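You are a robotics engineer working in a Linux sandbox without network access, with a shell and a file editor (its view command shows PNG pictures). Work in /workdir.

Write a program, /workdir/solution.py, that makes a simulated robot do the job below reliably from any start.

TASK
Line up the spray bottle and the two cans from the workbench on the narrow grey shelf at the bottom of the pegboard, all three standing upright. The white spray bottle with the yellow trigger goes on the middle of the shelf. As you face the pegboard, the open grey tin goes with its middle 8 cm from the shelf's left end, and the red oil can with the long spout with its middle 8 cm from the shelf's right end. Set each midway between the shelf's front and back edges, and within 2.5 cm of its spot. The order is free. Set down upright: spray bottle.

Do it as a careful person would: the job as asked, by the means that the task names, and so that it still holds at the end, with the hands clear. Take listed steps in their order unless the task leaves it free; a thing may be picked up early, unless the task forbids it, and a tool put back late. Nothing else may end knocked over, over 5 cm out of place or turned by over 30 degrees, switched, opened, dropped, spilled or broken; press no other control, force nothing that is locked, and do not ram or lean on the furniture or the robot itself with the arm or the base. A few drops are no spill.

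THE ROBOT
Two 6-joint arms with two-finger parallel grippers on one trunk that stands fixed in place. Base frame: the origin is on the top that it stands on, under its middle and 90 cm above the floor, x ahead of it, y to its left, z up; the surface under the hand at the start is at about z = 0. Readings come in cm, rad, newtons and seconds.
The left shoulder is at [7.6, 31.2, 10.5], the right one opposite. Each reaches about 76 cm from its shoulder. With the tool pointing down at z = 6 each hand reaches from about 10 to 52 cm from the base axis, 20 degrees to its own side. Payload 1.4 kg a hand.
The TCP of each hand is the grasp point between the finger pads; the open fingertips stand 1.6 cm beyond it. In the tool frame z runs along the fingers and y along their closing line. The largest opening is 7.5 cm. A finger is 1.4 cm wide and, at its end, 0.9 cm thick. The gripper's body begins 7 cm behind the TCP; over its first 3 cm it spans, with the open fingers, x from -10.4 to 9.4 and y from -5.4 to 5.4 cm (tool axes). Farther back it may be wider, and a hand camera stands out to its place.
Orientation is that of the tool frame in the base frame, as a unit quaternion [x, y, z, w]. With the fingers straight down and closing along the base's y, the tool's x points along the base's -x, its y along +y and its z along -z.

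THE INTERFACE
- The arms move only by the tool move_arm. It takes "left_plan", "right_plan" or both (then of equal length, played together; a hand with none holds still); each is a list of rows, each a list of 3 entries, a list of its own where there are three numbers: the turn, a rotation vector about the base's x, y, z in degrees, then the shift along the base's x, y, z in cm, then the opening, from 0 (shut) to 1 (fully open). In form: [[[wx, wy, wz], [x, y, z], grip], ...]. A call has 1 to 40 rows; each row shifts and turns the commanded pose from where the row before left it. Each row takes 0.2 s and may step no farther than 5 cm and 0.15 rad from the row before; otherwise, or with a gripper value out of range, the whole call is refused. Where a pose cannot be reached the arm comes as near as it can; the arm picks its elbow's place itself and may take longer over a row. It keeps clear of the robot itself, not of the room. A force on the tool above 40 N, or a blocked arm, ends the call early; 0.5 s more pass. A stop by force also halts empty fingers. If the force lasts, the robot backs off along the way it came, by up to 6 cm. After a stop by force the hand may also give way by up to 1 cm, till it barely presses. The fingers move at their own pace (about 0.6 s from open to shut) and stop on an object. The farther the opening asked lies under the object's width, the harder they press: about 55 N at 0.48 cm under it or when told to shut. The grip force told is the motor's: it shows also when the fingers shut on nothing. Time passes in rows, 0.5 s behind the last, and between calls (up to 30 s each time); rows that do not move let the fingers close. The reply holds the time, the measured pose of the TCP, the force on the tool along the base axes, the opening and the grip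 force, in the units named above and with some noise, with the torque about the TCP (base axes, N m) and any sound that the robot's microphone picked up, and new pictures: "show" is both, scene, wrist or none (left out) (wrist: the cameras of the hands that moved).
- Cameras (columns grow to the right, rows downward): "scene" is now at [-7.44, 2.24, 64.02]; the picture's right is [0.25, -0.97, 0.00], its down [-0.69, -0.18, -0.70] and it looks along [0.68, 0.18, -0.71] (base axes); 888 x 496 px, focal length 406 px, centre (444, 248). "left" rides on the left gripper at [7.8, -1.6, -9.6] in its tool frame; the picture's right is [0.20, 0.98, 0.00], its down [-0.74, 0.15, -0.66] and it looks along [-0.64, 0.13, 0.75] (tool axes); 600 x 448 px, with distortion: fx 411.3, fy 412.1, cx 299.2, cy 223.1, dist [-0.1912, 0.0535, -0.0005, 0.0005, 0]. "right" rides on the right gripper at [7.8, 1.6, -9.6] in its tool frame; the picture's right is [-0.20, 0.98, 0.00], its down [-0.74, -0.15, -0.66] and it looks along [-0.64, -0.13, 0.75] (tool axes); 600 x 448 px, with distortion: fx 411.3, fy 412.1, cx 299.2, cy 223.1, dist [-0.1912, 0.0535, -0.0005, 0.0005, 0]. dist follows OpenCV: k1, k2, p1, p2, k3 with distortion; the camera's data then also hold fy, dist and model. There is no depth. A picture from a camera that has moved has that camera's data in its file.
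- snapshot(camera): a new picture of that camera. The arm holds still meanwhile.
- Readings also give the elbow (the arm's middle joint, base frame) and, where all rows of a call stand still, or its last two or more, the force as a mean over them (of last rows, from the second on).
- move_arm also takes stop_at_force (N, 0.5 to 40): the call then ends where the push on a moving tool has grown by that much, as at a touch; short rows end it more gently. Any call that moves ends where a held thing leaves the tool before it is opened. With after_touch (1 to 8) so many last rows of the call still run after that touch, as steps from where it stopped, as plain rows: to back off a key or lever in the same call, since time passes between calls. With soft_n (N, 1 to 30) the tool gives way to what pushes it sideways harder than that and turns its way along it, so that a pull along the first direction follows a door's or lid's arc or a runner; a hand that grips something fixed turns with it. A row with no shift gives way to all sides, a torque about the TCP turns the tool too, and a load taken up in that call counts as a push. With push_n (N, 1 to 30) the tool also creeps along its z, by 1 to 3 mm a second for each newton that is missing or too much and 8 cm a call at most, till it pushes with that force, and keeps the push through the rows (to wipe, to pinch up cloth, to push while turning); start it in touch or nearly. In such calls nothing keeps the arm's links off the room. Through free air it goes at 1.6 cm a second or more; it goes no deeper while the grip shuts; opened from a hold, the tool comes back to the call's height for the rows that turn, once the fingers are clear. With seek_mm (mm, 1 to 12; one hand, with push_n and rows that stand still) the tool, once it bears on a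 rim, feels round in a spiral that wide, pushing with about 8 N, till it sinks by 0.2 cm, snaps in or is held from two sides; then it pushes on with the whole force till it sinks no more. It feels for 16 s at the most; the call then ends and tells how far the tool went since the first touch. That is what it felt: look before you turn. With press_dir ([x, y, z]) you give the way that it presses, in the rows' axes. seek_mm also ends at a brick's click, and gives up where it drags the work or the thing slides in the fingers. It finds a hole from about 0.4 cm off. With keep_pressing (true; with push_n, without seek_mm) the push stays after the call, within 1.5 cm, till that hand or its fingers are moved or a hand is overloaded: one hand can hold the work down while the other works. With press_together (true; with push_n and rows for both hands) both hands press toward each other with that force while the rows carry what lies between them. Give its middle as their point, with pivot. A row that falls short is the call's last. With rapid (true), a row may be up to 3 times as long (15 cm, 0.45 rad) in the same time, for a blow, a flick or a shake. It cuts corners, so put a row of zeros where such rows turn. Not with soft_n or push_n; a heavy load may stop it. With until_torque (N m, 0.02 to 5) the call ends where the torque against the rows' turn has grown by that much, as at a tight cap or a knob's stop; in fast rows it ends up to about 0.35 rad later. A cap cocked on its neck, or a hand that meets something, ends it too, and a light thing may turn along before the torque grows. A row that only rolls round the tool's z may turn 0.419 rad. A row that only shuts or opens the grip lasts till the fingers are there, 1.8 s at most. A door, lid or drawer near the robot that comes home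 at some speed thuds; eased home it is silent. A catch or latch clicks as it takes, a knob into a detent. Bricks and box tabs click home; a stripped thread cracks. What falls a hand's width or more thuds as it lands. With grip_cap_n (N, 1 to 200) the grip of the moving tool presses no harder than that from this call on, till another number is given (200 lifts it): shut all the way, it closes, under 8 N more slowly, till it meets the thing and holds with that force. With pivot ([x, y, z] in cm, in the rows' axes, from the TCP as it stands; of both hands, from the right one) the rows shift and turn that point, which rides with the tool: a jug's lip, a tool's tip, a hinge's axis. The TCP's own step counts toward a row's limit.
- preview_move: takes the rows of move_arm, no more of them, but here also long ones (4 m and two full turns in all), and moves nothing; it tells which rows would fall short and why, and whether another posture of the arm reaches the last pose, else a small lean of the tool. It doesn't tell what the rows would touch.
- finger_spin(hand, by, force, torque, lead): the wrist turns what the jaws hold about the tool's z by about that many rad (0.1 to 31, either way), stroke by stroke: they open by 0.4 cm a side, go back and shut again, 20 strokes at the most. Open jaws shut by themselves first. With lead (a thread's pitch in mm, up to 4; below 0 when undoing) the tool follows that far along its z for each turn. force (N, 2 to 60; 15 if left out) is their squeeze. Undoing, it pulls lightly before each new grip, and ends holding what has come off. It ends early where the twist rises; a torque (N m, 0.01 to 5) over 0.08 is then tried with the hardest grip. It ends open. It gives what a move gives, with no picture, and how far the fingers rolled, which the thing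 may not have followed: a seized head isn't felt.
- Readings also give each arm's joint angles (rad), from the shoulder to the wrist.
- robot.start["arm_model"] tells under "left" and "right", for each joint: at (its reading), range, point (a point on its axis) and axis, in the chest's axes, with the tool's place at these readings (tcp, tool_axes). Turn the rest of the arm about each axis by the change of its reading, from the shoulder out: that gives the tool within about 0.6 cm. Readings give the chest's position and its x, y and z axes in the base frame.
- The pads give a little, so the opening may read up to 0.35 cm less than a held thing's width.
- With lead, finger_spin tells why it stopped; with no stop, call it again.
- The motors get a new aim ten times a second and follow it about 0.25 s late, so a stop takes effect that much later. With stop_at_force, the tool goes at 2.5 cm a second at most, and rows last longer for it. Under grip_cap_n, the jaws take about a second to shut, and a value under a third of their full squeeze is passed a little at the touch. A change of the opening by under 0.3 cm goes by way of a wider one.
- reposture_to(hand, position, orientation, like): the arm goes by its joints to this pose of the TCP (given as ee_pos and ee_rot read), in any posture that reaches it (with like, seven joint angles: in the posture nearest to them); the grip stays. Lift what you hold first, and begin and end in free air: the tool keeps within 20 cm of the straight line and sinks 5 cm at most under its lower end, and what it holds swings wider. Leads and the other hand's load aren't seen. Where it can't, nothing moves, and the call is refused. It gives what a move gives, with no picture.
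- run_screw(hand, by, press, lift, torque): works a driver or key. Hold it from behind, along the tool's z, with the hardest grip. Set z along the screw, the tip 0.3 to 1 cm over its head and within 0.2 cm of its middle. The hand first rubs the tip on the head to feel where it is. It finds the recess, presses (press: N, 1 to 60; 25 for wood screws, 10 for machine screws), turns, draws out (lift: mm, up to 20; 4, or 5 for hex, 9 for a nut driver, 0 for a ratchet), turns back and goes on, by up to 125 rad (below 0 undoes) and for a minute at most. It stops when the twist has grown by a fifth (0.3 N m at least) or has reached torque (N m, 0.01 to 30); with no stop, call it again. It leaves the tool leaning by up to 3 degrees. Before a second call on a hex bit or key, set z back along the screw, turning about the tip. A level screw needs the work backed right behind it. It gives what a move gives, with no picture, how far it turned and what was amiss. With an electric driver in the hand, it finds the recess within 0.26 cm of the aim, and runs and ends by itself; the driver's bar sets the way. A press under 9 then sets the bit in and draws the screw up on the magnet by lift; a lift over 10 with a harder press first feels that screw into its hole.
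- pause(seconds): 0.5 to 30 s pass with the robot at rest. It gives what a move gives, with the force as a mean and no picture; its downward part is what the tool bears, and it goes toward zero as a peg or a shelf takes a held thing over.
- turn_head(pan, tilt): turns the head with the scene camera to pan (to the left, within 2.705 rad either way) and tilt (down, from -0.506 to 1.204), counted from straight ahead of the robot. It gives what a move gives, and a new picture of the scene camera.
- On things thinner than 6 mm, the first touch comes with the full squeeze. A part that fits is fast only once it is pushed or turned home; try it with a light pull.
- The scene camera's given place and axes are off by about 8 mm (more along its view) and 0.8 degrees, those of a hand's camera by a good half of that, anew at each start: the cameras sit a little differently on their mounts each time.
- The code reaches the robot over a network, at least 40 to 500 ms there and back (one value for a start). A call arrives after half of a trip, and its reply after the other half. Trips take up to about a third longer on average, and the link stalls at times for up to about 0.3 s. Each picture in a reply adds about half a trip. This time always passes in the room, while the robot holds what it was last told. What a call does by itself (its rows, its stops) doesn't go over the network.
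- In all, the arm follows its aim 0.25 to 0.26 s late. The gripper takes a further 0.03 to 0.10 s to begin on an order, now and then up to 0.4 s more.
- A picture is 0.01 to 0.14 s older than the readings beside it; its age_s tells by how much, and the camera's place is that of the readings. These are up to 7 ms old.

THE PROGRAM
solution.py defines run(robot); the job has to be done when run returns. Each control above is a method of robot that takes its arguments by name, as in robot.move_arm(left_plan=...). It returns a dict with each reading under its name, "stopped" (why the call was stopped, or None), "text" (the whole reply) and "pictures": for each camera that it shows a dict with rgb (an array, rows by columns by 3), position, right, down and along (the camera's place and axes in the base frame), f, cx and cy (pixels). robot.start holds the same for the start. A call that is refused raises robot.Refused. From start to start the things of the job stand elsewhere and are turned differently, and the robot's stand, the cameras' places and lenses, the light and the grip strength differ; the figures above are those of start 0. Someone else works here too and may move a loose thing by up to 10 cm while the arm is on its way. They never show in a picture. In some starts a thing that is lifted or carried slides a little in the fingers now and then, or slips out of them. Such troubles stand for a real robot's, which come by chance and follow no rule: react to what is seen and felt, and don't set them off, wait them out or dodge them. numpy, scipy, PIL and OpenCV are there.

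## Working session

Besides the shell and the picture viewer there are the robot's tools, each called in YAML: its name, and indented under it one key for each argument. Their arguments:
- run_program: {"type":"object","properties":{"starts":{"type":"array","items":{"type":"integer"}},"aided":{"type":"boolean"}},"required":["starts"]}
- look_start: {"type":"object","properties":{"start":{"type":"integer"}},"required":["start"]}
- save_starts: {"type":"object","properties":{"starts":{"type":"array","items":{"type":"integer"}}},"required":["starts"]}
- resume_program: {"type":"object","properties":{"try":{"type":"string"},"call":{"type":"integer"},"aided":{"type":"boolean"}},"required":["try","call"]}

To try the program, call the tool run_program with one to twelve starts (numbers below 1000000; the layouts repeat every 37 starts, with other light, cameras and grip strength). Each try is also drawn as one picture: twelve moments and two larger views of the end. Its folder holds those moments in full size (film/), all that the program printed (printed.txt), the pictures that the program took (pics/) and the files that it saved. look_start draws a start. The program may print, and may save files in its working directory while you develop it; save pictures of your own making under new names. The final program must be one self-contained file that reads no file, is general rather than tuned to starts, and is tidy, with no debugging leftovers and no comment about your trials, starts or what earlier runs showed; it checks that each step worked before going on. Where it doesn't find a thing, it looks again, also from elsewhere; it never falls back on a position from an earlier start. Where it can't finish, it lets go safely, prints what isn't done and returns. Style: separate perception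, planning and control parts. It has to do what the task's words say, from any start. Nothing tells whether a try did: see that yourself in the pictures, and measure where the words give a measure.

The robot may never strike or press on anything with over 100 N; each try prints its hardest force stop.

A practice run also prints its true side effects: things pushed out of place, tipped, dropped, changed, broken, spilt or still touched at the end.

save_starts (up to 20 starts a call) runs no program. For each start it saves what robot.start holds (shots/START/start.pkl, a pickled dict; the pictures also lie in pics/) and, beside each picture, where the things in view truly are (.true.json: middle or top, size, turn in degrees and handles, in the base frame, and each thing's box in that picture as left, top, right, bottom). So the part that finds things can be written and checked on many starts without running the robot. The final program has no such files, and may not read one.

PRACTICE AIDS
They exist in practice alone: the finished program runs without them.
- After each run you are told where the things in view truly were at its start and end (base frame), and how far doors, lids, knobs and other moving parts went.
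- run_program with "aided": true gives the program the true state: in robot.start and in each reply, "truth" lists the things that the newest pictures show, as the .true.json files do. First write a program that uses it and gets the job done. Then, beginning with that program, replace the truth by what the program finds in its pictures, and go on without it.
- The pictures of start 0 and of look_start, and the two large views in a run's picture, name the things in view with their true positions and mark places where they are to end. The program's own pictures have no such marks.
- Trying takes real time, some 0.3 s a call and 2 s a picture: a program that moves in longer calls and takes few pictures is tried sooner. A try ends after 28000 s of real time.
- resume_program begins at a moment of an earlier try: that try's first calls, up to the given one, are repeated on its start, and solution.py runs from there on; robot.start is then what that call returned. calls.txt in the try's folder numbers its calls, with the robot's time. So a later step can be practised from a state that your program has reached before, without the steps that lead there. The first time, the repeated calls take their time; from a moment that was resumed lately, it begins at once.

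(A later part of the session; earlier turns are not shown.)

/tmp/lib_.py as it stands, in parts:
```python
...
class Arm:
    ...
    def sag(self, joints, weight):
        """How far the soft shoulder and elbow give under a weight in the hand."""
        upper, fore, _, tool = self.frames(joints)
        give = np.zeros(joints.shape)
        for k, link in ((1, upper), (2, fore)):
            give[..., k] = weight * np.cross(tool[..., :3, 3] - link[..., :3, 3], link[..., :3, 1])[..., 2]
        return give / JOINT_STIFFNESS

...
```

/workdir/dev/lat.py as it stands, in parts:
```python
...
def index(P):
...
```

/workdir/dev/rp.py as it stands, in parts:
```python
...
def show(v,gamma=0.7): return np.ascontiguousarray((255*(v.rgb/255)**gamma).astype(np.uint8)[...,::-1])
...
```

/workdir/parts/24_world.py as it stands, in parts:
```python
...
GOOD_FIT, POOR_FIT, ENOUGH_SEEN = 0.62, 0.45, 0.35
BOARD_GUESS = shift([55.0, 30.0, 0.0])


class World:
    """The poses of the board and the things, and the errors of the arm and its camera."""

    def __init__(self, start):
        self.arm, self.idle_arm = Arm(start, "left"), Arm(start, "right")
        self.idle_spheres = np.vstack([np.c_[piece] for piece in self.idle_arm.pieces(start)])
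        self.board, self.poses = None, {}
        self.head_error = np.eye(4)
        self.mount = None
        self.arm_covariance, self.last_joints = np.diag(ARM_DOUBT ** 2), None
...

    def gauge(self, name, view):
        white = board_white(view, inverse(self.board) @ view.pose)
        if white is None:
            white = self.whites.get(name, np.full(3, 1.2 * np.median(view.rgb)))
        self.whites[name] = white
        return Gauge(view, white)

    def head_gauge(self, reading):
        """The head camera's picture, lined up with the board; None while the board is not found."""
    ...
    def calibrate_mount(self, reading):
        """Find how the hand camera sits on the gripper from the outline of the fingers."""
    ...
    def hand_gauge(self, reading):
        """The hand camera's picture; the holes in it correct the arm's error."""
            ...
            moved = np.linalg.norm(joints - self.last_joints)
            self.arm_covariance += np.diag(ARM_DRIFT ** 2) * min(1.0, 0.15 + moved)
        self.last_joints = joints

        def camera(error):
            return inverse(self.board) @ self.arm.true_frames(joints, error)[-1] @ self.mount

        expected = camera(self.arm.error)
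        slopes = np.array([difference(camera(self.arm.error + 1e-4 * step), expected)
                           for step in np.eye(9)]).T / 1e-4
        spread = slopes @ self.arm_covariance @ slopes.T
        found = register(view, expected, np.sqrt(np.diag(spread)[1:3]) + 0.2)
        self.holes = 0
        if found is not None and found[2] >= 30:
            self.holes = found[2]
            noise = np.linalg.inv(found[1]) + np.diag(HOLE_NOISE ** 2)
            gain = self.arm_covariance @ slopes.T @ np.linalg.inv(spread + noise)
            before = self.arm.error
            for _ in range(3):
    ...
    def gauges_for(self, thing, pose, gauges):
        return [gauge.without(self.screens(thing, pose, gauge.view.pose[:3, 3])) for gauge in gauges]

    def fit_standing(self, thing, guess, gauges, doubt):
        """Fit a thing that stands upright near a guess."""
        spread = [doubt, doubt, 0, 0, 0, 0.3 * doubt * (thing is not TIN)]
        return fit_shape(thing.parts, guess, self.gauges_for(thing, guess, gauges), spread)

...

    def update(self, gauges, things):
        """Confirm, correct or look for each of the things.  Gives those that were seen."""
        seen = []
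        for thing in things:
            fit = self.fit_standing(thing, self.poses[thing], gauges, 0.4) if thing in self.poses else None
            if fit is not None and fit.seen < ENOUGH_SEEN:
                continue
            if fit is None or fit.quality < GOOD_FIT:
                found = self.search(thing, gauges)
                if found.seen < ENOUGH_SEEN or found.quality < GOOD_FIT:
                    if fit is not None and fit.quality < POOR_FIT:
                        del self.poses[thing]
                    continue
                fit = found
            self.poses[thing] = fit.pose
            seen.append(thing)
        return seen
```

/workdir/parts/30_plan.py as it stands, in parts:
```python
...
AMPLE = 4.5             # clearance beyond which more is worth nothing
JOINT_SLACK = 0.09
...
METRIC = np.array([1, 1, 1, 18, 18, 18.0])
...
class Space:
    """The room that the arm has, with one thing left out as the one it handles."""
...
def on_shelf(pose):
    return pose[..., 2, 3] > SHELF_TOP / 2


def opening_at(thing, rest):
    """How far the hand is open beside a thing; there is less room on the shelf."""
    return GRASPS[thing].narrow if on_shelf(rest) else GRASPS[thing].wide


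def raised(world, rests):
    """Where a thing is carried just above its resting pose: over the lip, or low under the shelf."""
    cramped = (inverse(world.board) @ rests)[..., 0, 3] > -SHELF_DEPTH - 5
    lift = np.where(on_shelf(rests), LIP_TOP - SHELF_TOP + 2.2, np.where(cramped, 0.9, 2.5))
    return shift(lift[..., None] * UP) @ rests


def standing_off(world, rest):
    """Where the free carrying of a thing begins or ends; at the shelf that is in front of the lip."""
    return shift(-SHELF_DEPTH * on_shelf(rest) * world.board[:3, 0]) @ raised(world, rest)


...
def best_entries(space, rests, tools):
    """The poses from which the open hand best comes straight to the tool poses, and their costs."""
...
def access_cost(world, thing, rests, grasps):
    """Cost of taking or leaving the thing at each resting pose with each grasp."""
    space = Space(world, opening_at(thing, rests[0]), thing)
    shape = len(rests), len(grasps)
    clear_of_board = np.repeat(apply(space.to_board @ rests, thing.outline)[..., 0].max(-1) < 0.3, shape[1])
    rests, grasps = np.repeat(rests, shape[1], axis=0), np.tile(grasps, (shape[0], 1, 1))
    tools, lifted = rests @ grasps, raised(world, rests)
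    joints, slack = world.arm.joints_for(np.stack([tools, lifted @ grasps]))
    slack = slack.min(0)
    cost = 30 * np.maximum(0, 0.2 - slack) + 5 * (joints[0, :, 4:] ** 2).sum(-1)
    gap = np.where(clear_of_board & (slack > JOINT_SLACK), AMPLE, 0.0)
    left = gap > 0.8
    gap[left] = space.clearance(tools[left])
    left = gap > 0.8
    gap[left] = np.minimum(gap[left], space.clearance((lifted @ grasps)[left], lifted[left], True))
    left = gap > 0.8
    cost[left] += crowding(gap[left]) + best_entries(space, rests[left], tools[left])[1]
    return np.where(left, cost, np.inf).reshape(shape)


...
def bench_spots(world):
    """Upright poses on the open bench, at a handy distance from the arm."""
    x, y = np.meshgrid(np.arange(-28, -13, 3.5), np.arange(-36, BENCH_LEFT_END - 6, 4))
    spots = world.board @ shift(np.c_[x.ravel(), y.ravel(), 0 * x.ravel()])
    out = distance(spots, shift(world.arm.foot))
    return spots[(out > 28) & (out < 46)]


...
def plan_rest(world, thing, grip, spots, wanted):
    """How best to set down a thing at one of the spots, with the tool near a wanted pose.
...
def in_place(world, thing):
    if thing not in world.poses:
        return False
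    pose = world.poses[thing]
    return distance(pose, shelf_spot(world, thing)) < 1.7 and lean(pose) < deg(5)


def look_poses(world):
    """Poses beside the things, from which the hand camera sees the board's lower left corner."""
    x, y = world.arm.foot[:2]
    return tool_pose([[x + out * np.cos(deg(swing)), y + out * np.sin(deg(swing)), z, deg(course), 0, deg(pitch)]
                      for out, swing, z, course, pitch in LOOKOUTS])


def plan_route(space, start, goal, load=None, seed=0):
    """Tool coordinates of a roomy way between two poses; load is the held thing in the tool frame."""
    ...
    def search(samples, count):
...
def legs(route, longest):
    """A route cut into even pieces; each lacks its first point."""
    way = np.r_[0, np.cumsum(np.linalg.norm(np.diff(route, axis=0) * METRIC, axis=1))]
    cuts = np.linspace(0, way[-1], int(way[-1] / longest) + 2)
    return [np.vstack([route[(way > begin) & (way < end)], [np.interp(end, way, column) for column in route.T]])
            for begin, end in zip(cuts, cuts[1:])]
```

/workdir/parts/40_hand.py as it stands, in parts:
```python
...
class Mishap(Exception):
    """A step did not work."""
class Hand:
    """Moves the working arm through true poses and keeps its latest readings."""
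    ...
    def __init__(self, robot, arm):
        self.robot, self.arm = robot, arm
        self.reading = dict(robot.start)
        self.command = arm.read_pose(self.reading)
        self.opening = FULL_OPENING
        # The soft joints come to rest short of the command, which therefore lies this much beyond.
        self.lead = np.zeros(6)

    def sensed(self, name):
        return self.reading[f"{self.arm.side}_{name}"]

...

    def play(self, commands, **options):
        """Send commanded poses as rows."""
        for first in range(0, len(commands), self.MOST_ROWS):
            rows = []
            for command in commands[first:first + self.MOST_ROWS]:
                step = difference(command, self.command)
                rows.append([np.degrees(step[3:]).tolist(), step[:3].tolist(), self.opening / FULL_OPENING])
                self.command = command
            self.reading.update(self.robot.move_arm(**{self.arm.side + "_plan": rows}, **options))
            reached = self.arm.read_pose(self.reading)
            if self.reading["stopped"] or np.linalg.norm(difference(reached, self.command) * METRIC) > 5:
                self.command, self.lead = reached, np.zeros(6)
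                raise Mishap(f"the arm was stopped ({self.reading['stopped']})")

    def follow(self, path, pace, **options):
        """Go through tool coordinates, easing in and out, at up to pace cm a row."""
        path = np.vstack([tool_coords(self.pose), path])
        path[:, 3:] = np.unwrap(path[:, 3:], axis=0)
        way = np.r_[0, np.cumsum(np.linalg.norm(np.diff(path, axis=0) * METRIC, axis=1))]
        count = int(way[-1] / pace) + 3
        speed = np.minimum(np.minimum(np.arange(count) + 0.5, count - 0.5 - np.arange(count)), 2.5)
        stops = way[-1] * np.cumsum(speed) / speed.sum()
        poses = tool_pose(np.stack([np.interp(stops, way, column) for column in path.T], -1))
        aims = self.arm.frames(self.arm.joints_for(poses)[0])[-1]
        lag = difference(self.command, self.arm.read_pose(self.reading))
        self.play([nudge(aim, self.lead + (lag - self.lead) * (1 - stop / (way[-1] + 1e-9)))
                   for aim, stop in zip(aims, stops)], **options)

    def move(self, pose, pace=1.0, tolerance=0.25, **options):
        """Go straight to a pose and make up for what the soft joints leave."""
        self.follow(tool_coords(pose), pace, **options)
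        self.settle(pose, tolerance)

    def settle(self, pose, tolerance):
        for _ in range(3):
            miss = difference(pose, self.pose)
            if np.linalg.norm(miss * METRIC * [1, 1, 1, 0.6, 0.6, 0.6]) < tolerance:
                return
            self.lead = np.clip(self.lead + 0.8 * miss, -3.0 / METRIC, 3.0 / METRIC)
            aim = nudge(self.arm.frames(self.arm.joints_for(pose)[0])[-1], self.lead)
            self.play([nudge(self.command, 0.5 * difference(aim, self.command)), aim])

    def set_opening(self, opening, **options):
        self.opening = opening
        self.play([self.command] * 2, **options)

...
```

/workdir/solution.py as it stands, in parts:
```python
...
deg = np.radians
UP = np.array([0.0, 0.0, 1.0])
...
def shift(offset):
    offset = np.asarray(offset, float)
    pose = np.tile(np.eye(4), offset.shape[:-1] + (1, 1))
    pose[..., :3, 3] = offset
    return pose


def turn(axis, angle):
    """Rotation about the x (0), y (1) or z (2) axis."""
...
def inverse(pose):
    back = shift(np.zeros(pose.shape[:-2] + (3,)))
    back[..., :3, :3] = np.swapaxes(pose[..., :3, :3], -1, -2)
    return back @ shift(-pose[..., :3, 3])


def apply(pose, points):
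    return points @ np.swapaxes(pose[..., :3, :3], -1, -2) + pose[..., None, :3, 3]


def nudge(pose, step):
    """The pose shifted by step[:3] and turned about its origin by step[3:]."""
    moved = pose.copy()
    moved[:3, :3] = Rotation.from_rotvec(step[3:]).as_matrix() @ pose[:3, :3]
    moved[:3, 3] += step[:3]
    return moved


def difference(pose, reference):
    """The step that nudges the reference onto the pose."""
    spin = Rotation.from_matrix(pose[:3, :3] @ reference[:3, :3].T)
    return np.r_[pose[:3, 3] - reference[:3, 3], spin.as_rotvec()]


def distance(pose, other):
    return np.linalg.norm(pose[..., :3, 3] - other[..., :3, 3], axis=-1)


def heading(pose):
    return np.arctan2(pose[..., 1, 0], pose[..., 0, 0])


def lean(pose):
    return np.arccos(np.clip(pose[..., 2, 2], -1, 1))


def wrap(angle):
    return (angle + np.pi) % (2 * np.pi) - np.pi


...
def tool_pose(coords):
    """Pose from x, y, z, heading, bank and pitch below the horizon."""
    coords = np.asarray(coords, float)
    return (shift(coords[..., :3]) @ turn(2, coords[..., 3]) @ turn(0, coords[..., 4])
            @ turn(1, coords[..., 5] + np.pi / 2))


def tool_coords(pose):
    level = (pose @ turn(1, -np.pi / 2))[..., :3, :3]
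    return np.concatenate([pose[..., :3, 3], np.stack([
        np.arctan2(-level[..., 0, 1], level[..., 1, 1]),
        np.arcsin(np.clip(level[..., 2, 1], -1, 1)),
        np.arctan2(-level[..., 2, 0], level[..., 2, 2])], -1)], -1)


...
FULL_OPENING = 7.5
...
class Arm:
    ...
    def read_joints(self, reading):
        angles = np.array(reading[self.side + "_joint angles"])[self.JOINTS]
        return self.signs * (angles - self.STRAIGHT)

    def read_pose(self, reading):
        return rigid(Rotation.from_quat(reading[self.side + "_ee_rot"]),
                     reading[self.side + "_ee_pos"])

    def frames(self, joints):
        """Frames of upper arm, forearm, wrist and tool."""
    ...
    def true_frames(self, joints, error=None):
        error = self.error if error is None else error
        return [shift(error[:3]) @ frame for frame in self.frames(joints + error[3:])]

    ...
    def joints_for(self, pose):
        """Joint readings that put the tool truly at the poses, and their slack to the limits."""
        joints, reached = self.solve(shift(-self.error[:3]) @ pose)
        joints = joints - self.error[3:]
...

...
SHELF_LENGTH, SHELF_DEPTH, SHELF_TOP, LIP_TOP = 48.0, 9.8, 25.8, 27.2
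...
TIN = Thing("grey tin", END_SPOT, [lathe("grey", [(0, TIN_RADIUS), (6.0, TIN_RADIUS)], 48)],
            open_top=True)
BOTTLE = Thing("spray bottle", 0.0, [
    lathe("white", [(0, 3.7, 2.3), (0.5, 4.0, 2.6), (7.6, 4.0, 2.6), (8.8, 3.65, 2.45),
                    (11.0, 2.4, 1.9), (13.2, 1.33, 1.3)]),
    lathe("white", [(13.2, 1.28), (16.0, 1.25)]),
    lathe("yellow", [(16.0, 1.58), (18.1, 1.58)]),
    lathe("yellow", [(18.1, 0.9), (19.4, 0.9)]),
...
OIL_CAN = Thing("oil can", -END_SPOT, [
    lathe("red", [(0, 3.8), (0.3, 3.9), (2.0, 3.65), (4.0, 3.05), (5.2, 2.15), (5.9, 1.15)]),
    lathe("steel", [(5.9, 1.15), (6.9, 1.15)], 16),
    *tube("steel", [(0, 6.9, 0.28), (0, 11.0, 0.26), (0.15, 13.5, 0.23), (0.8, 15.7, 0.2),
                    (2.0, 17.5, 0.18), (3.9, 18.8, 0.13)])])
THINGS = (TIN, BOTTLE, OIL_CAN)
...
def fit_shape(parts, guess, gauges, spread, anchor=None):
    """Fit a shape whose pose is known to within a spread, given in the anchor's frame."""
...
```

```bash
cd /workdir && python - <<'E'
p='parts/30_plan.py'; s=open(p).read()
s=s.replace('''    clear_of_board = np.repeat(apply(space.to_board @ rests, thing.outline)[..., 0].max(-1) < 0.3, shape[1])
''','''    in_board = on_shelf(rests) & (apply(space.to_board @ rests, thing.outline)[..., 0].max(-1) > 0.3)
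''')
s=s.replace("np.where(clear_of_board & (slack > JOINT_SLACK), AMPLE, 0.0)","np.where(np.repeat(~in_board, shape[1]) & (slack > JOINT_SLACK), AMPLE, 0.0)")
open(p,'w').write(s)

p='parts/24_world.py'; s=open(p).read()
s=s.replace('''    def gauge(self, name, view):''','''    def tool_doubt(self, reading):
        """How far off the tool's pose may be, as a shift and a turn in the base frame."""
        joints = self.arm.read_joints(reading)
        slopes = error_slopes(lambda error: self.arm.true_frames(joints, error)[-1], self.arm.error)
        return np.sqrt(np.diag(slopes @ self.arm_covariance @ slopes.T))

    def gauge(self, name, view):''')
s=s.replace('''        slopes = np.array([difference(camera(self.arm.error + 1e-4 * step), expected)
                           for step in np.eye(9)]).T / 1e-4
''','''        slopes = error_slopes(camera, self.arm.error)
''')
s=s.replace('''class World:
''','''def error_slopes(pose_of, error):
    """How a pose changes with each of the arm's errors."""
    return np.array([difference(pose_of(error + 1e-4 * step), pose_of(error))
                     for step in np.eye(len(error))]).T / 1e-4


class World:
''')
a=s.index('    def update(self, gauges, things):')
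s=s[:a]+'''    def update(self, gauges, things):
        """Confirm, correct or look for each of the things.  Gives those that were seen."""
        seen = []
        for thing in things:
            fit = self.fit_standing(thing, self.poses[thing], gauges, 0.4) if thing in self.poses else None
            if fit is None or not convincing(fit):
                missing = fit is not None and fit.seen > ENOUGH_SEEN and fit.quality < POOR_FIT
                fit = self.search(thing, gauges)
                if missing:
                    del self.poses[thing]
            if convincing(fit):
                self.poses[thing] = fit.pose
                seen.append(thing)
        return seen

    def sight(self, thing, guess, gauge, reading):
        """Fit a standing thing as the hand camera sees it, which takes up the tool's error too."""
        spread = np.hypot(self.tool_doubt(reading), [0.4, 0.4, 0.1, 0.003, 0.003, 0.02])
        anchor = shift(self.tool(reading)[:3, 3])
        return fit_shape(thing.parts, guess, self.gauges_for(thing, guess, [gauge]), spread, anchor)

    def sight_held(self, thing, grip, gauges, reading):
        """Fit a thing in the fingers.  It slides and swings along the pads far more than across them."""
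        tool = self.tool(reading)
        guess = tool @ inverse(grip)
        gauges = self.gauges_for(thing, guess, gauges)
        fits = [fit_shape(thing.parts, guess, gauges, spread, tool) for spread in SLIDES]
        return max(fits, key=lambda fit: fit.quality)
'''
s=s.replace('''BOARD_GUESS =''','''SLIDES = ([0.5, 0.25, 0.5, 0.02, 0.05, 0.02], [1.5, 0.3, 1.5, 0.04, 0.2, 0.04])
BOARD_GUESS =''')
s=s.replace('''def error_slopes''','''def convincing(fit):
    return fit.seen > ENOUGH_SEEN and fit.quality > GOOD_FIT


def error_slopes''',1)
open(p,'w').write(s)

p='parts/40_hand.py'; s=open(p).read()
s=s.replace('''        self.opening = FULL_OPENING
''','''        self.opening, self.weight = FULL_OPENING, 0.0
''')
s=s.replace('''    def play(self''','''    def aims(self, poses):
        """The read poses to ask for, so that the tool with its load truly comes to the poses."""
        joints = self.arm.joints_for(poses)[0]
        return self.arm.frames(joints - self.arm.sag(joints, self.weight))[-1]

    def play(self''')
s=s.replace('''        aims = self.arm.frames(self.arm.joints_for(poses)[0])[-1]
        lag = difference(self.command, self.arm.read_pose(self.reading))
''','''        lag = difference(self.command, self.aims(self.pose))
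''')
s=s.replace("for aim, stop in zip(aims, stops)]","for aim, stop in zip(self.aims(poses), stops)]")
s=s.replace("aim = nudge(self.arm.frames(self.arm.joints_for(pose)[0])[-1], self.lead)","aim = nudge(self.aims(pose), self.lead)")
s=s.replace('''        count = int(way[-1] / pace) + 3
''','''        lag = difference(self.command, self.aims(self.pose))
        count = int((way[-1] + np.linalg.norm((lag - self.lead) * METRIC)) / pace) + 3
''').replace('''        lag = difference(self.command, self.aims(self.pose))
        self.play([nudge(aim''','''        self.play([nudge(aim''')
s=s.replace('''        stops = way[-1] * np.cumsum(speed) / speed.sum()
        poses = tool_pose(np.stack([np.interp(stops, way, column) for column in path.T], -1))
''','''        shares = np.cumsum(speed) / speed.sum()
        poses = tool_pose(np.stack([np.interp(shares * way[-1], way, column) for column in path.T], -1))
''').replace('''(1 - stop / (way[-1] + 1e-9)))''','''(1 - share))''').replace("for aim, stop in zip(self.aims(poses), stops)]","for aim, share in zip(self.aims(poses), shares)]")
open(p,'w').write(s)

open('parts/50_job.py','w').write('''

HEAD_POSES = [(0.35, 0.7), (0.35, 0.45), (0.7, 0.7), (0.0, 0.7), (0.35, 1.0), (-0.4, 0.8)]
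MOST_STEPS = 40
LEG = 12.0


class Job:
    """Fetches one thing after the other, and looks again after every step."""

    def __init__(self, robot):
        self.robot, self.world = robot, World(robot.start)
        self.hand = Hand(robot, self.world.arm)
        self.transfer = None        # the transfer under way
        self.grip = None            # the tool's pose in the frame of the thing that it holds
        self.way_out = None         # where the tool goes straight to before it is free to travel

    # ---- Looking -----------------------------------------------------------------

    def turn_head(self, pan, tilt):
        self.hand.reading.update(self.robot.turn_head(pan=pan, tilt=tilt))
        return self.world.head_gauge(self.hand.reading)

    def find_board(self):
        for pose in HEAD_POSES:
            gauge = self.turn_head(*pose)
            if gauge is not None:
                return self.world.update([gauge], THINGS)
        raise Mishap("the pegboard was not found")

    def check_things(self, gauge):
        """Make sure that the things which are not in the hand still stand as they did."""
        before = dict(self.world.poses)
        things = [thing for thing in THINGS if self.grip is None or thing is not self.transfer.thing]
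        self.world.update([gauge], things)
        for thing in things:
            old, new = before.get(thing), self.world.poses.get(thing)
            if (old is None) != (new is None) or old is not None and distance(old, new) > 1.2:
                raise Mishap(f"the {thing.name} is not where it was thought to be")

    def check_grip(self, gauges):
        """Find how the thing lies in the fingers now.  Gives how far it has slid."""
        thing, before = self.transfer.thing, self.grip
        if self.hand.sensed("grip_width") < 0.15:
            self.grip, self.hand.weight = None, 0.0
            del self.world.poses[thing]
            raise Mishap(f"the {thing.name} is not in the fingers")
        if self.world.tool_doubt(self.hand.reading)[:3].max() > 0.35:
            gauges = gauges[:1]
        fit = self.world.sight_held(thing, self.grip, gauges, self.hand.reading)
        self.grip = inverse(fit.pose) @ self.hand.pose
        self.world.poses[thing] = fit.pose
        return np.abs(apply(inverse(before), thing.outline) - apply(inverse(self.grip), thing.outline)).max()

    def look(self):
        """Look with both cameras; the hand's picture tells where the tool truly is."""
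        reading = self.hand.look("both")
        if self.world.mount is None:
            return [None, self.world.head_gauge(reading)]
        return [self.world.hand_gauge(reading), self.world.head_gauge(reading)]

    def survey(self):
        """Go to a lookout and find the things from there."""
        for lookout in look_poses(self.world):
            self.travel(lookout)
            if self.world.mount is None:
                self.world.calibrate_mount(self.hand.look("wrist"))
            if len(self.world.update(self.look()[1:], THINGS)) == len(THINGS):
                return

    # ---- Moving ------------------------------------------------------------------

    def travel(self, goal):
        """Go to a pose by a planned route, and look after every leg of it."""
        if self.way_out is not None:
            way_out, self.way_out = self.way_out, None
            self.hand.move(way_out, 0.7, 0.5)
        if self.grip is None:
            route = plan_route(Space(self.world, self.hand.opening), self.hand.pose, goal)
        else:
            space = Space(self.world, self.transfer.width, self.transfer.thing)
            route = plan_route(space, self.hand.pose, goal, inverse(self.grip))
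        if route is None:
            raise Mishap("no free way was found")
        for leg in legs(route, LEG):
            self.hand.follow(leg, 2.0 if self.grip is None else 1.5)
            self.hand.settle(tool_pose(leg[-1]), 0.8)
            gauges = self.look()
            if self.grip is not None and self.check_grip(gauges) > 1.5:
                raise Mishap(f"the {self.transfer.thing.name} has slid in the fingers")
            self.check_things(gauges[1])

    def pick(self):
        """Come to the thing, steering by the hand camera, and grip it."""
        world, hand, (_, thing, grasp, _, _) = self.world, self.hand, self.transfer
        rest = world.poses[thing]
        hand.set_opening(opening_at(thing, rest))
        entry = best_entries(Space(world, hand.opening, thing), rest[None], (rest @ grasp)[None])[0][0]
        self.travel(entry)
        approach = entry[:3, 3] - (rest @ grasp)[:3, 3]
        for share in (1.0, 0.5, 0.0):
            for _ in range(3):
                self.way_out = shift(approach) @ rest @ grasp
                hand.move(shift(share * approach) @ rest @ grasp, 0.8, 0.2)
                fit = world.sight(thing, rest, world.hand_gauge(hand.look("wrist")), hand.reading)
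                if fit.quality < 0.3:
                    raise Mishap(f"the hand camera does not show the {thing.name}")
                rest = fit.pose
                if distance(shift(share * approach) @ rest @ grasp, hand.pose) < 0.3 + 0.4 * share:
                    break
        self.grip = inverse(rest) @ hand.pose
        hand.set_opening(0.0)
        self.check_grip([world.hand_gauge(hand.look("wrist"))])
        hand.weight, self.way_out = thing.weight, None
        hand.move(raised(world, world.poses[thing]) @ self.grip, 0.6, 0.4)
        self.check_grip(self.look())

    def choose_rest(self, wanted):
        thing = self.transfer.thing
        for spots in (shift(self.transfer.target[None, :3, 3] * [1, 1, 1]), bench_spots(self.world)):
            rest = plan_rest(self.world, thing, self.grip, spots, wanted)
            if rest is not None:
                return rest
        raise Mishap(f"there is no room to set down the {thing.name}")

    def deliver(self):
        """Carry the held thing to its place, set it down and let go."""
        world, hand, (_, thing, grasp, _, target) = self.world, self.hand, self.transfer
        rest = self.choose_rest(target @ grasp)
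        self.travel(standing_off(world, rest) @ self.grip)
        for stage in (standing_off, raised, hovering):
            for _ in range(4):
                rest = self.choose_rest(rest @ self.grip)
                hand.move(stage(world, rest) @ self.grip, 0.6, 0.2)
                self.check_grip(self.look())
                if distance(stage(world, rest), world.poses[thing]) < (0.3 if stage is hovering else 0.7):
                    break
        self.way_out = raised(world, rest) @ self.grip
        hand.follow(tool_coords(rest @ self.grip), 0.4)
        hand.weight = 0.0
        hand.follow(tool_coords(shift(-0.3 * UP) @ rest @ self.grip), 0.4)
        self.check_grip(self.look())
        self.release(rest)

    def release(self, rest):
        world, hand, thing = self.world, self.hand, self.transfer.thing
        hand.set_opening(opening_at(thing, rest))
        pose = world.poses[thing]
        self.grip, world.poses[thing] = None, shift(np.r_[pose[:2, 3], on_shelf(pose) * SHELF_TOP]) @ turn(2, heading(pose))
        entries, costs = best_entries(Space(world, hand.opening, thing), world.poses[thing][None], hand.pose[None])
        self.way_out = entries[0]

    def run(self):
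        self.find_board()
        for _ in range(MOST_STEPS):
            try:
                if self.grip is None:
                    self.survey()
                    things = [thing for thing in self.world.poses if not in_place(self.world, thing)]
                    self.transfer = choose_transfer(self.world, things)
                    if self.transfer is None:
                        return
                    self.pick()
                self.deliver()
            except Mishap as mishap:
                print(f"Looking again: {mishap}.")


def run(robot):
    job = Job(robot)
    try:
        job.run()
    except Mishap as mishap:
        print(f"Stopped: {mishap}.")
    for thing in THINGS:
        if not in_place(job.world, thing):
            print(f"Not done: the {thing.name} does not stand on its spot.")
''')
p='parts/30_plan.py'; s=open(p).read()
s=s.replace('''def standing_off(''','''def hovering(world, rest):
    """Where a thing is aimed for the last time before it is lowered."""
    return shift(np.where(on_shelf(rest), LIP_TOP - SHELF_TOP + 0.7, 0.9) * UP) @ rest


def standing_off(''')
open(p,'w').write(s)

open('dev/spy.py','w').write('''

# ---- dev: logging
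import pickle, time, sys, traceback
_NAMES={'nut tin':TIN,'degreaser spray bottle':BOTTLE,'oil can':OIL_CAN}
_out=open('log.txt','w'); _log=[]; _S={'truth':{},'n':0,'job':None}
def _say(*a): print(*a,file=_out,flush=True)
def _co(P):
    c=tool_coords(P); c[3:]=np.degrees(c[3:]); return c.round(1)
def _where():
    f=sys._getframe(2); names=[]
    while f:
        if isinstance(f.f_locals.get('self'),Job): names.append(f.f_code.co_name+':%d'%f.f_lineno)
        f=f.f_back
    return '/'.join(n.split(':')[0] for n in names[::-1][1:])
def _note(r):
    for x in r.get('truth') or []: _S['truth'][x['name']]=dict(x,n=_S['n'])
class _Spy:
    def __init__(s,robot): s.r=robot; s.start=robot.start; s.Refused=robot.Refused; _note(robot.start); s.keep('start',{},robot.start,'')
    def keep(s,name,k,r,tag):
        j=_S['job']; slim={a:b for a,b in r.items() if a not in('pictures','text')}
        slim['pictures']={c:{a:b for a,b in p.items() if a!='rgb'} for c,p in r.get('pictures',{}).items()}
        st={} if j is None else dict(command=j.hand.command,lead=j.hand.lead,weight=j.hand.weight,opening=j.hand.opening,error=j.world.arm.error.copy(),mount=j.world.mount,board=j.world.board,grip=j.grip,thing=j.transfer and j.transfer.thing.name,grasp=j.transfer and j.transfer.grasp,poses={t.name:P for t,P in j.world.poses.items()},cov=j.world.arm_covariance.copy())
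        _log.append(dict(n=_S['n'],tag=tag,call=name,rows=len(k.get('left_plan',[])),reply=slim,truth=dict(_S['truth']),**st))
    def __getattr__(s,n):
        def f(**k):
            r=getattr(s.r,n)(**k); _S['n']+=1; _note(r); tag=_where(); s.keep(n,k,r,tag); j=_S['job']
            snd=[l for l in r['text'].split('\\n') if 'sound' in l or 'heard' in l]
            P=j.world.tool(r)
            _say(_S['n'],'t%.0f'%r['t'],tag,'rows',len(k.get('left_plan',[])),k.get('show',''),_co(P),'w',r['left_grip_width'],'lead',j.hand.lead[:3].round(1),'F',np.round(r['left_contact_force']),r['stopped'] or '',*snd)
            return r
        return f
def _vs(th,P):
    t=_S['truth'].get([n for n,x in _NAMES.items() if x is th][0]); sh=_S['truth'].get('pegboard shelf'); b=_S['job'].world.board
    if t is None: return ''
    c=apply(P,np.array([-.9*(th is BOTTLE),0,th.height/2]))[0]
    off=0 if sh is None else np.r_[b[:2,3]-np.array(sh['top'][:2])-[5,0],0]
    return 'err %s tilt %.1f/%d yaw %.0f true %s%s'%((c-off-t['centre']).round(2),np.degrees(lean(P)),t['tilt'],np.degrees(wrap(heading(P)-deg(t['yaw']))),t['centre'],'' if t['n']==_S['n'] else ' OLD')
def _wrap(cls,name,show):
    old=getattr(cls,name)
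    def new(self,*a,**k):
        t0=time.time(); r=old(self,*a,**k); s=show(self,a,r)
        if s: _say('     ',name,s,'%.1fs'%(time.time()-t0))
        return r
    setattr(cls,name,new)
_fit=lambda w,a,f:'%s q%.2f s%.2f %s'%(a[0].name[:3],f.quality,f.seen,_vs(a[0],f.pose))
_wrap(World,'sight',_fit); _wrap(World,'search',_fit)
_wrap(World,'sight_held',lambda w,a,f:_fit(w,a,f)+' ng%d grip %s'%(len(a[2]),(difference(inverse(f.pose)@w.tool(a[3]),_S['job'].transfer.grasp)*[1,1,1,57.3,57.3,57.3]).round(1)))
_wrap(World,'fit_standing',lambda w,a,f:_fit(w,a,f) if a[3]==0.4 and (f.quality<0.7 or f.seen<.5) else '')
_wrap(World,'hand_gauge',lambda w,a,g:'holes %d doubt %s'%(w.holes,(w.tool_doubt(a[0])*[1,1,1,57.3,57.3,57.3]).round(1)))
_wrap(World,'calibrate_mount',lambda w,a,q:'q%.2f'%q)
_choose=choose_transfer
def choose_transfer(w,things):
    p=_choose(w,things)
    if p: _say('== transfer',p.thing.name,'cost %.0f'%p.cost,_co(w.poses[p.thing]@p.grasp),'->',_co(p.target@p.grasp))
    return p
_print=print
def print(*a,**k):
    _print(*a,**k)
    if not k: _say('!!',*a)
_init=Job.__init__
def _new_init(self,robot): _init(self,robot); _S['job']=self
Job.__init__=_new_init
_run=run
def run(robot):
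    np.set_printoptions(suppress=True,precision=2,linewidth=200)
    try: _run(_Spy(robot))
    except Exception: _say(traceback.format_exc()); raise
    finally: pickle.dump(_log,open('log.pkl','wb'))
''')
E
cat > mk.sh <<'E'
#!/bin/sh
cd /workdir; cat parts/*.py "$@" > solution.py; OMP_NUM_THREADS=1 python -c "import solution"; rm -rf __pycache__
E
chmod +x mk.sh; sed -i 's/^MOST_STEPS = 40/MOST_STEPS = 14/' parts/50_job.py; ./mk.sh dev/spy.py; sed -n 30,75p parts/40_hand.py
```

```text
    def aims(self, poses):
        """The read poses to ask for, so that the tool with its load truly comes to the poses."""
        joints = self.arm.joints_for(poses)[0]
        return self.arm.frames(joints - self.arm.sag(joints, self.weight))[-1]

    def play(self, commands, **options):
        """Send commanded poses as rows."""
        for first in range(0, len(commands), self.MOST_ROWS):
            rows = []
            for command in commands[first:first + self.MOST_ROWS]:
                step = difference(command, self.command)
                rows.append([np.degrees(step[3:]).tolist(), step[:3].tolist(), self.opening / FULL_OPENING])
                self.command = command
            self.reading.update(self.robot.move_arm(**{self.arm.side + "_plan": rows}, **options))
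            reached = self.arm.read_pose(self.reading)
            if self.reading["stopped"] or np.linalg.norm(difference(reached, self.command) * METRIC) > 5:
                self.command, self.lead = reached, np.zeros(6)
                raise Mishap(f"the arm was stopped ({self.reading['stopped']})")

    def follow(self, path, pace, **options):
        """Go through tool coordinates, easing in and out, at up to pace cm a row."""
        path = np.vstack([tool_coords(self.pose), path])
        path[:, 3:] = np.unwrap(path[:, 3:], axis=0)
        way = np.r_[0, np.cumsum(np.linalg.norm(np.diff(path, axis=0) * METRIC, axis=1))]
        lag = difference(self.command, self.aims(self.pose))
        count = int((way[-1] + np.linalg.norm((lag - self.lead) * METRIC)) / pace) + 3
        speed = np.minimum(np.minimum(np.arange(count) + 0.5, count - 0.5 - np.arange(count)), 2.5)
        shares = np.cumsum(speed) / speed.sum()
        poses = tool_pose(np.stack([np.interp(shares * way[-1], way, column) for column in path.T], -1))
        self.play([nudge(aim, self.lead + (lag - self.lead) * (1 - share))
                   for aim, share in zip(self.aims(poses), shares)], **options)

    def move(self, pose, pace=1.0, tolerance=0.25, **options):
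        """Go straight to a pose and make up for what the soft joints leave."""
        self.follow(tool_coords(pose), pace, **options)
        self.settle(pose, tolerance)

    def settle(self, pose, tolerance):
        for _ in range(3):
            miss = difference(pose, self.pose)
            if np.linalg.norm(miss * METRIC * [1, 1, 1, 0.6, 0.6, 0.6]) < tolerance:
                return
            self.lead = np.clip(self.lead + 0.8 * miss, -3.0 / METRIC, 3.0 / METRIC)
            aim = nudge(self.aims(pose), self.lead)
            self.play([nudge(self.command, 0.5 * difference(aim, self.command)), aim])
```

```bash
cd /workdir && python - <<'E'
p='parts/40_hand.py'; s=open(p).read()
s=s.replace('''            reached = self.arm.read_pose(self.reading)
            if self.reading["stopped"] or np.linalg.norm(difference(reached, self.command) * METRIC) > 5:
                self.command, self.lead = reached, np.zeros(6)
''','''            lag = difference(self.command, self.aims(self.pose))
            if self.reading["stopped"] or np.linalg.norm(lag * METRIC) > 5:
                self.command, self.lead = self.arm.read_pose(self.reading), np.zeros(6)
''')
open(p,'w').write(s)
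E
./mk.sh dev/spy.py
```

```text
(no output)
```

run_program:
  starts: [5,13]
  aided: true

```text
start 5: the program ran to its end; ended at 347 s after 171 calls; force stops 0; side effects: none; picture: runs/007_start5/film.png
truly, at the start (base frame, cm): degreaser spray bottle middle [50.5, 12.5, 11.2], turned 0.0 degrees; pegboard shelf top [52.7, 22.0, 25.8], turned -90.0 degrees; nut tin middle [36.0, 28.8, 3.0], turned 85.0 degrees; oil can middle [51.6, 1.0, 9.4], turned 17.0 degrees; clogged sanding disc middle [30.0, -29.5, 0.1], turned -60.0 degrees; bench scale middle [47.3, -45.0, 0.9], turned -90.0 degrees; degreaser spray bottle trigger middle [47.4, 12.5, 18.0], turned to -0.0 degrees (shut 0.0, open 20.0); ink pad lid middle [36.6, -63.9, 0.2], turned to 180.0 degrees (shut 0.0, open 180.0); blue backing pad middle [47.3, -42.0, 55.0], turned 30.0 degrees; ink pad middle [36.6, -71.0, 0.7], turned 0.0 degrees
truly, at the end (base frame, cm): degreaser spray bottle middle [52.6, 21.9, 37.0], turned 1.0 degrees; pegboard shelf top [52.7, 22.0, 25.8], turned -90.0 degrees; nut tin middle [53.2, 38.0, 28.8], turned 120.0 degrees; oil can middle [53.1, 6.2, 35.2], turned 60.0 degrees; clogged sanding disc middle [30.0, -29.5, 0.1], turned -60.0 degrees; bench scale middle [47.3, -45.0, 0.9], turned -90.0 degrees; degreaser spray bottle trigger middle [49.6, 21.8, 43.8], turned to -0.0 degrees (shut 0.0, open 20.0); masking tape middle [55.2, 53.8, 61.8], turned 79.0 degrees
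truly, parts that move: degreaser spray bottle trigger turns from 0 (shut) to 20 (open) degrees: -0 at the start, -0 to -0 on the way, -0 at the end; ink pad lid turns from 0 (shut) to 180 (open) degrees: 180 at the start, 180 to 180 on the way, 180 at the end

start 13: the program ran to its end; ended at 412 s after 196 calls; force stops 0; side effects: none; picture: runs/007_start13/film.png
truly, at the start (base frame, cm): degreaser spray bottle middle [40.9, 28.8, 11.2], turned 0.0 degrees; pegboard shelf top [47.7, 42.0, 25.8], turned -90.0 degrees; nut tin middle [22.5, 47.7, 3.0], turned 84.0 degrees; oil can middle [23.5, 18.1, 9.4], turned -170.0 degrees; bench scale middle [42.3, -25.0, 0.9], turned -90.0 degrees; bench scale tare button middle [33.7, -30.5, 1.9], slid to -0.0 (shut 0.0, open 0.2); socket switch middle [53.4, -30.5, 18.7], turned to -7.0 degrees (shut -7.0, open 7.0); second socket switch middle [53.4, -33.5, 18.7], turned to 7.0 degrees (shut -7.0, open 7.0); clogged sanding disc middle [25.0, -9.5, 0.1], turned -60.0 degrees; degreaser spray bottle trigger middle [37.8, 28.8, 18.0], turned to -0.0 degrees (shut 0.0, open 20.0); ink pad lid middle [31.6, -43.9, 0.2], turned to 180.0 degrees (shut 0.0, open 180.0); ink pad middle [31.6, -51.0, 0.7], turned 0.0 degrees; rubber stamp middle [21.8, -48.0, 3.9], turned -90.0 degrees; blue backing pad middle [42.3, -22.0, 55.0], turned 30.0 degrees; measuring jug middle [42.8, -64.0, 7.3], turned -120.0 degrees
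truly, at the end (base frame, cm): degreaser spray bottle middle [47.7, 42.1, 37.0], turned 16.0 degrees; pegboard shelf top [47.7, 42.0, 25.8], turned -90.0 degrees; nut tin middle [47.8, 58.0, 28.8], turned 33.0 degrees; oil can middle [47.1, 24.8, 35.2], turned -152.0 degrees; bench scale middle [42.3, -25.0, 0.9], turned -90.0 degrees; bench scale tare button middle [33.7, -30.5, 1.9], slid to -0.0 (shut 0.0, open 0.2); socket switch middle [53.4, -30.5, 18.7], turned to -7.0 degrees (shut -7.0, open 7.0); second socket switch middle [53.4, -33.5, 18.7], turned to 7.0 degrees (shut -7.0, open 7.0); clogged sanding disc middle [25.0, -9.5, 0.1], turned -60.0 degrees; degreaser spray bottle trigger middle [44.7, 41.2, 43.8], turned to -0.0 degrees (shut 0.0, open 20.0); ink pad lid middle [31.6, -43.9, 0.2], turned to 180.0 degrees (shut 0.0, open 180.0); blue backing pad middle [42.3, -22.0, 55.0], turned 30.0 degrees; spanner middle [50.8, 25.6, 57.2], turned 168.0 degrees
truly, parts that move: bench scale tare button slides from 0 (shut) to 2 (open) mm: -0 at the start, -0 to -0 on the way, -0 at the end; socket switch turns from -7 (shut) to 7 (open) degrees: -7 at the start, -7 to -7 on the way, -7 at the end; second socket switch turns from -7 (shut) to 7 (open) degrees: 7 at the start, 7 to 7 on the way, 7 at the end; degreaser spray bottle trigger turns from 0 (shut) to 20 (open) degrees: -0 at the start, -0 to -0 on the way, -0 at the end; ink pad lid turns from 0 (shut) to 180 (open) degrees: 180 at the start, 180 to 180 on the way, 180 at the end
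Looking again: the grey tin is not where it was thought to be.
Looking again: the arm was stopped (None).
Looking again: the oil can is not where it was thought to be.
```

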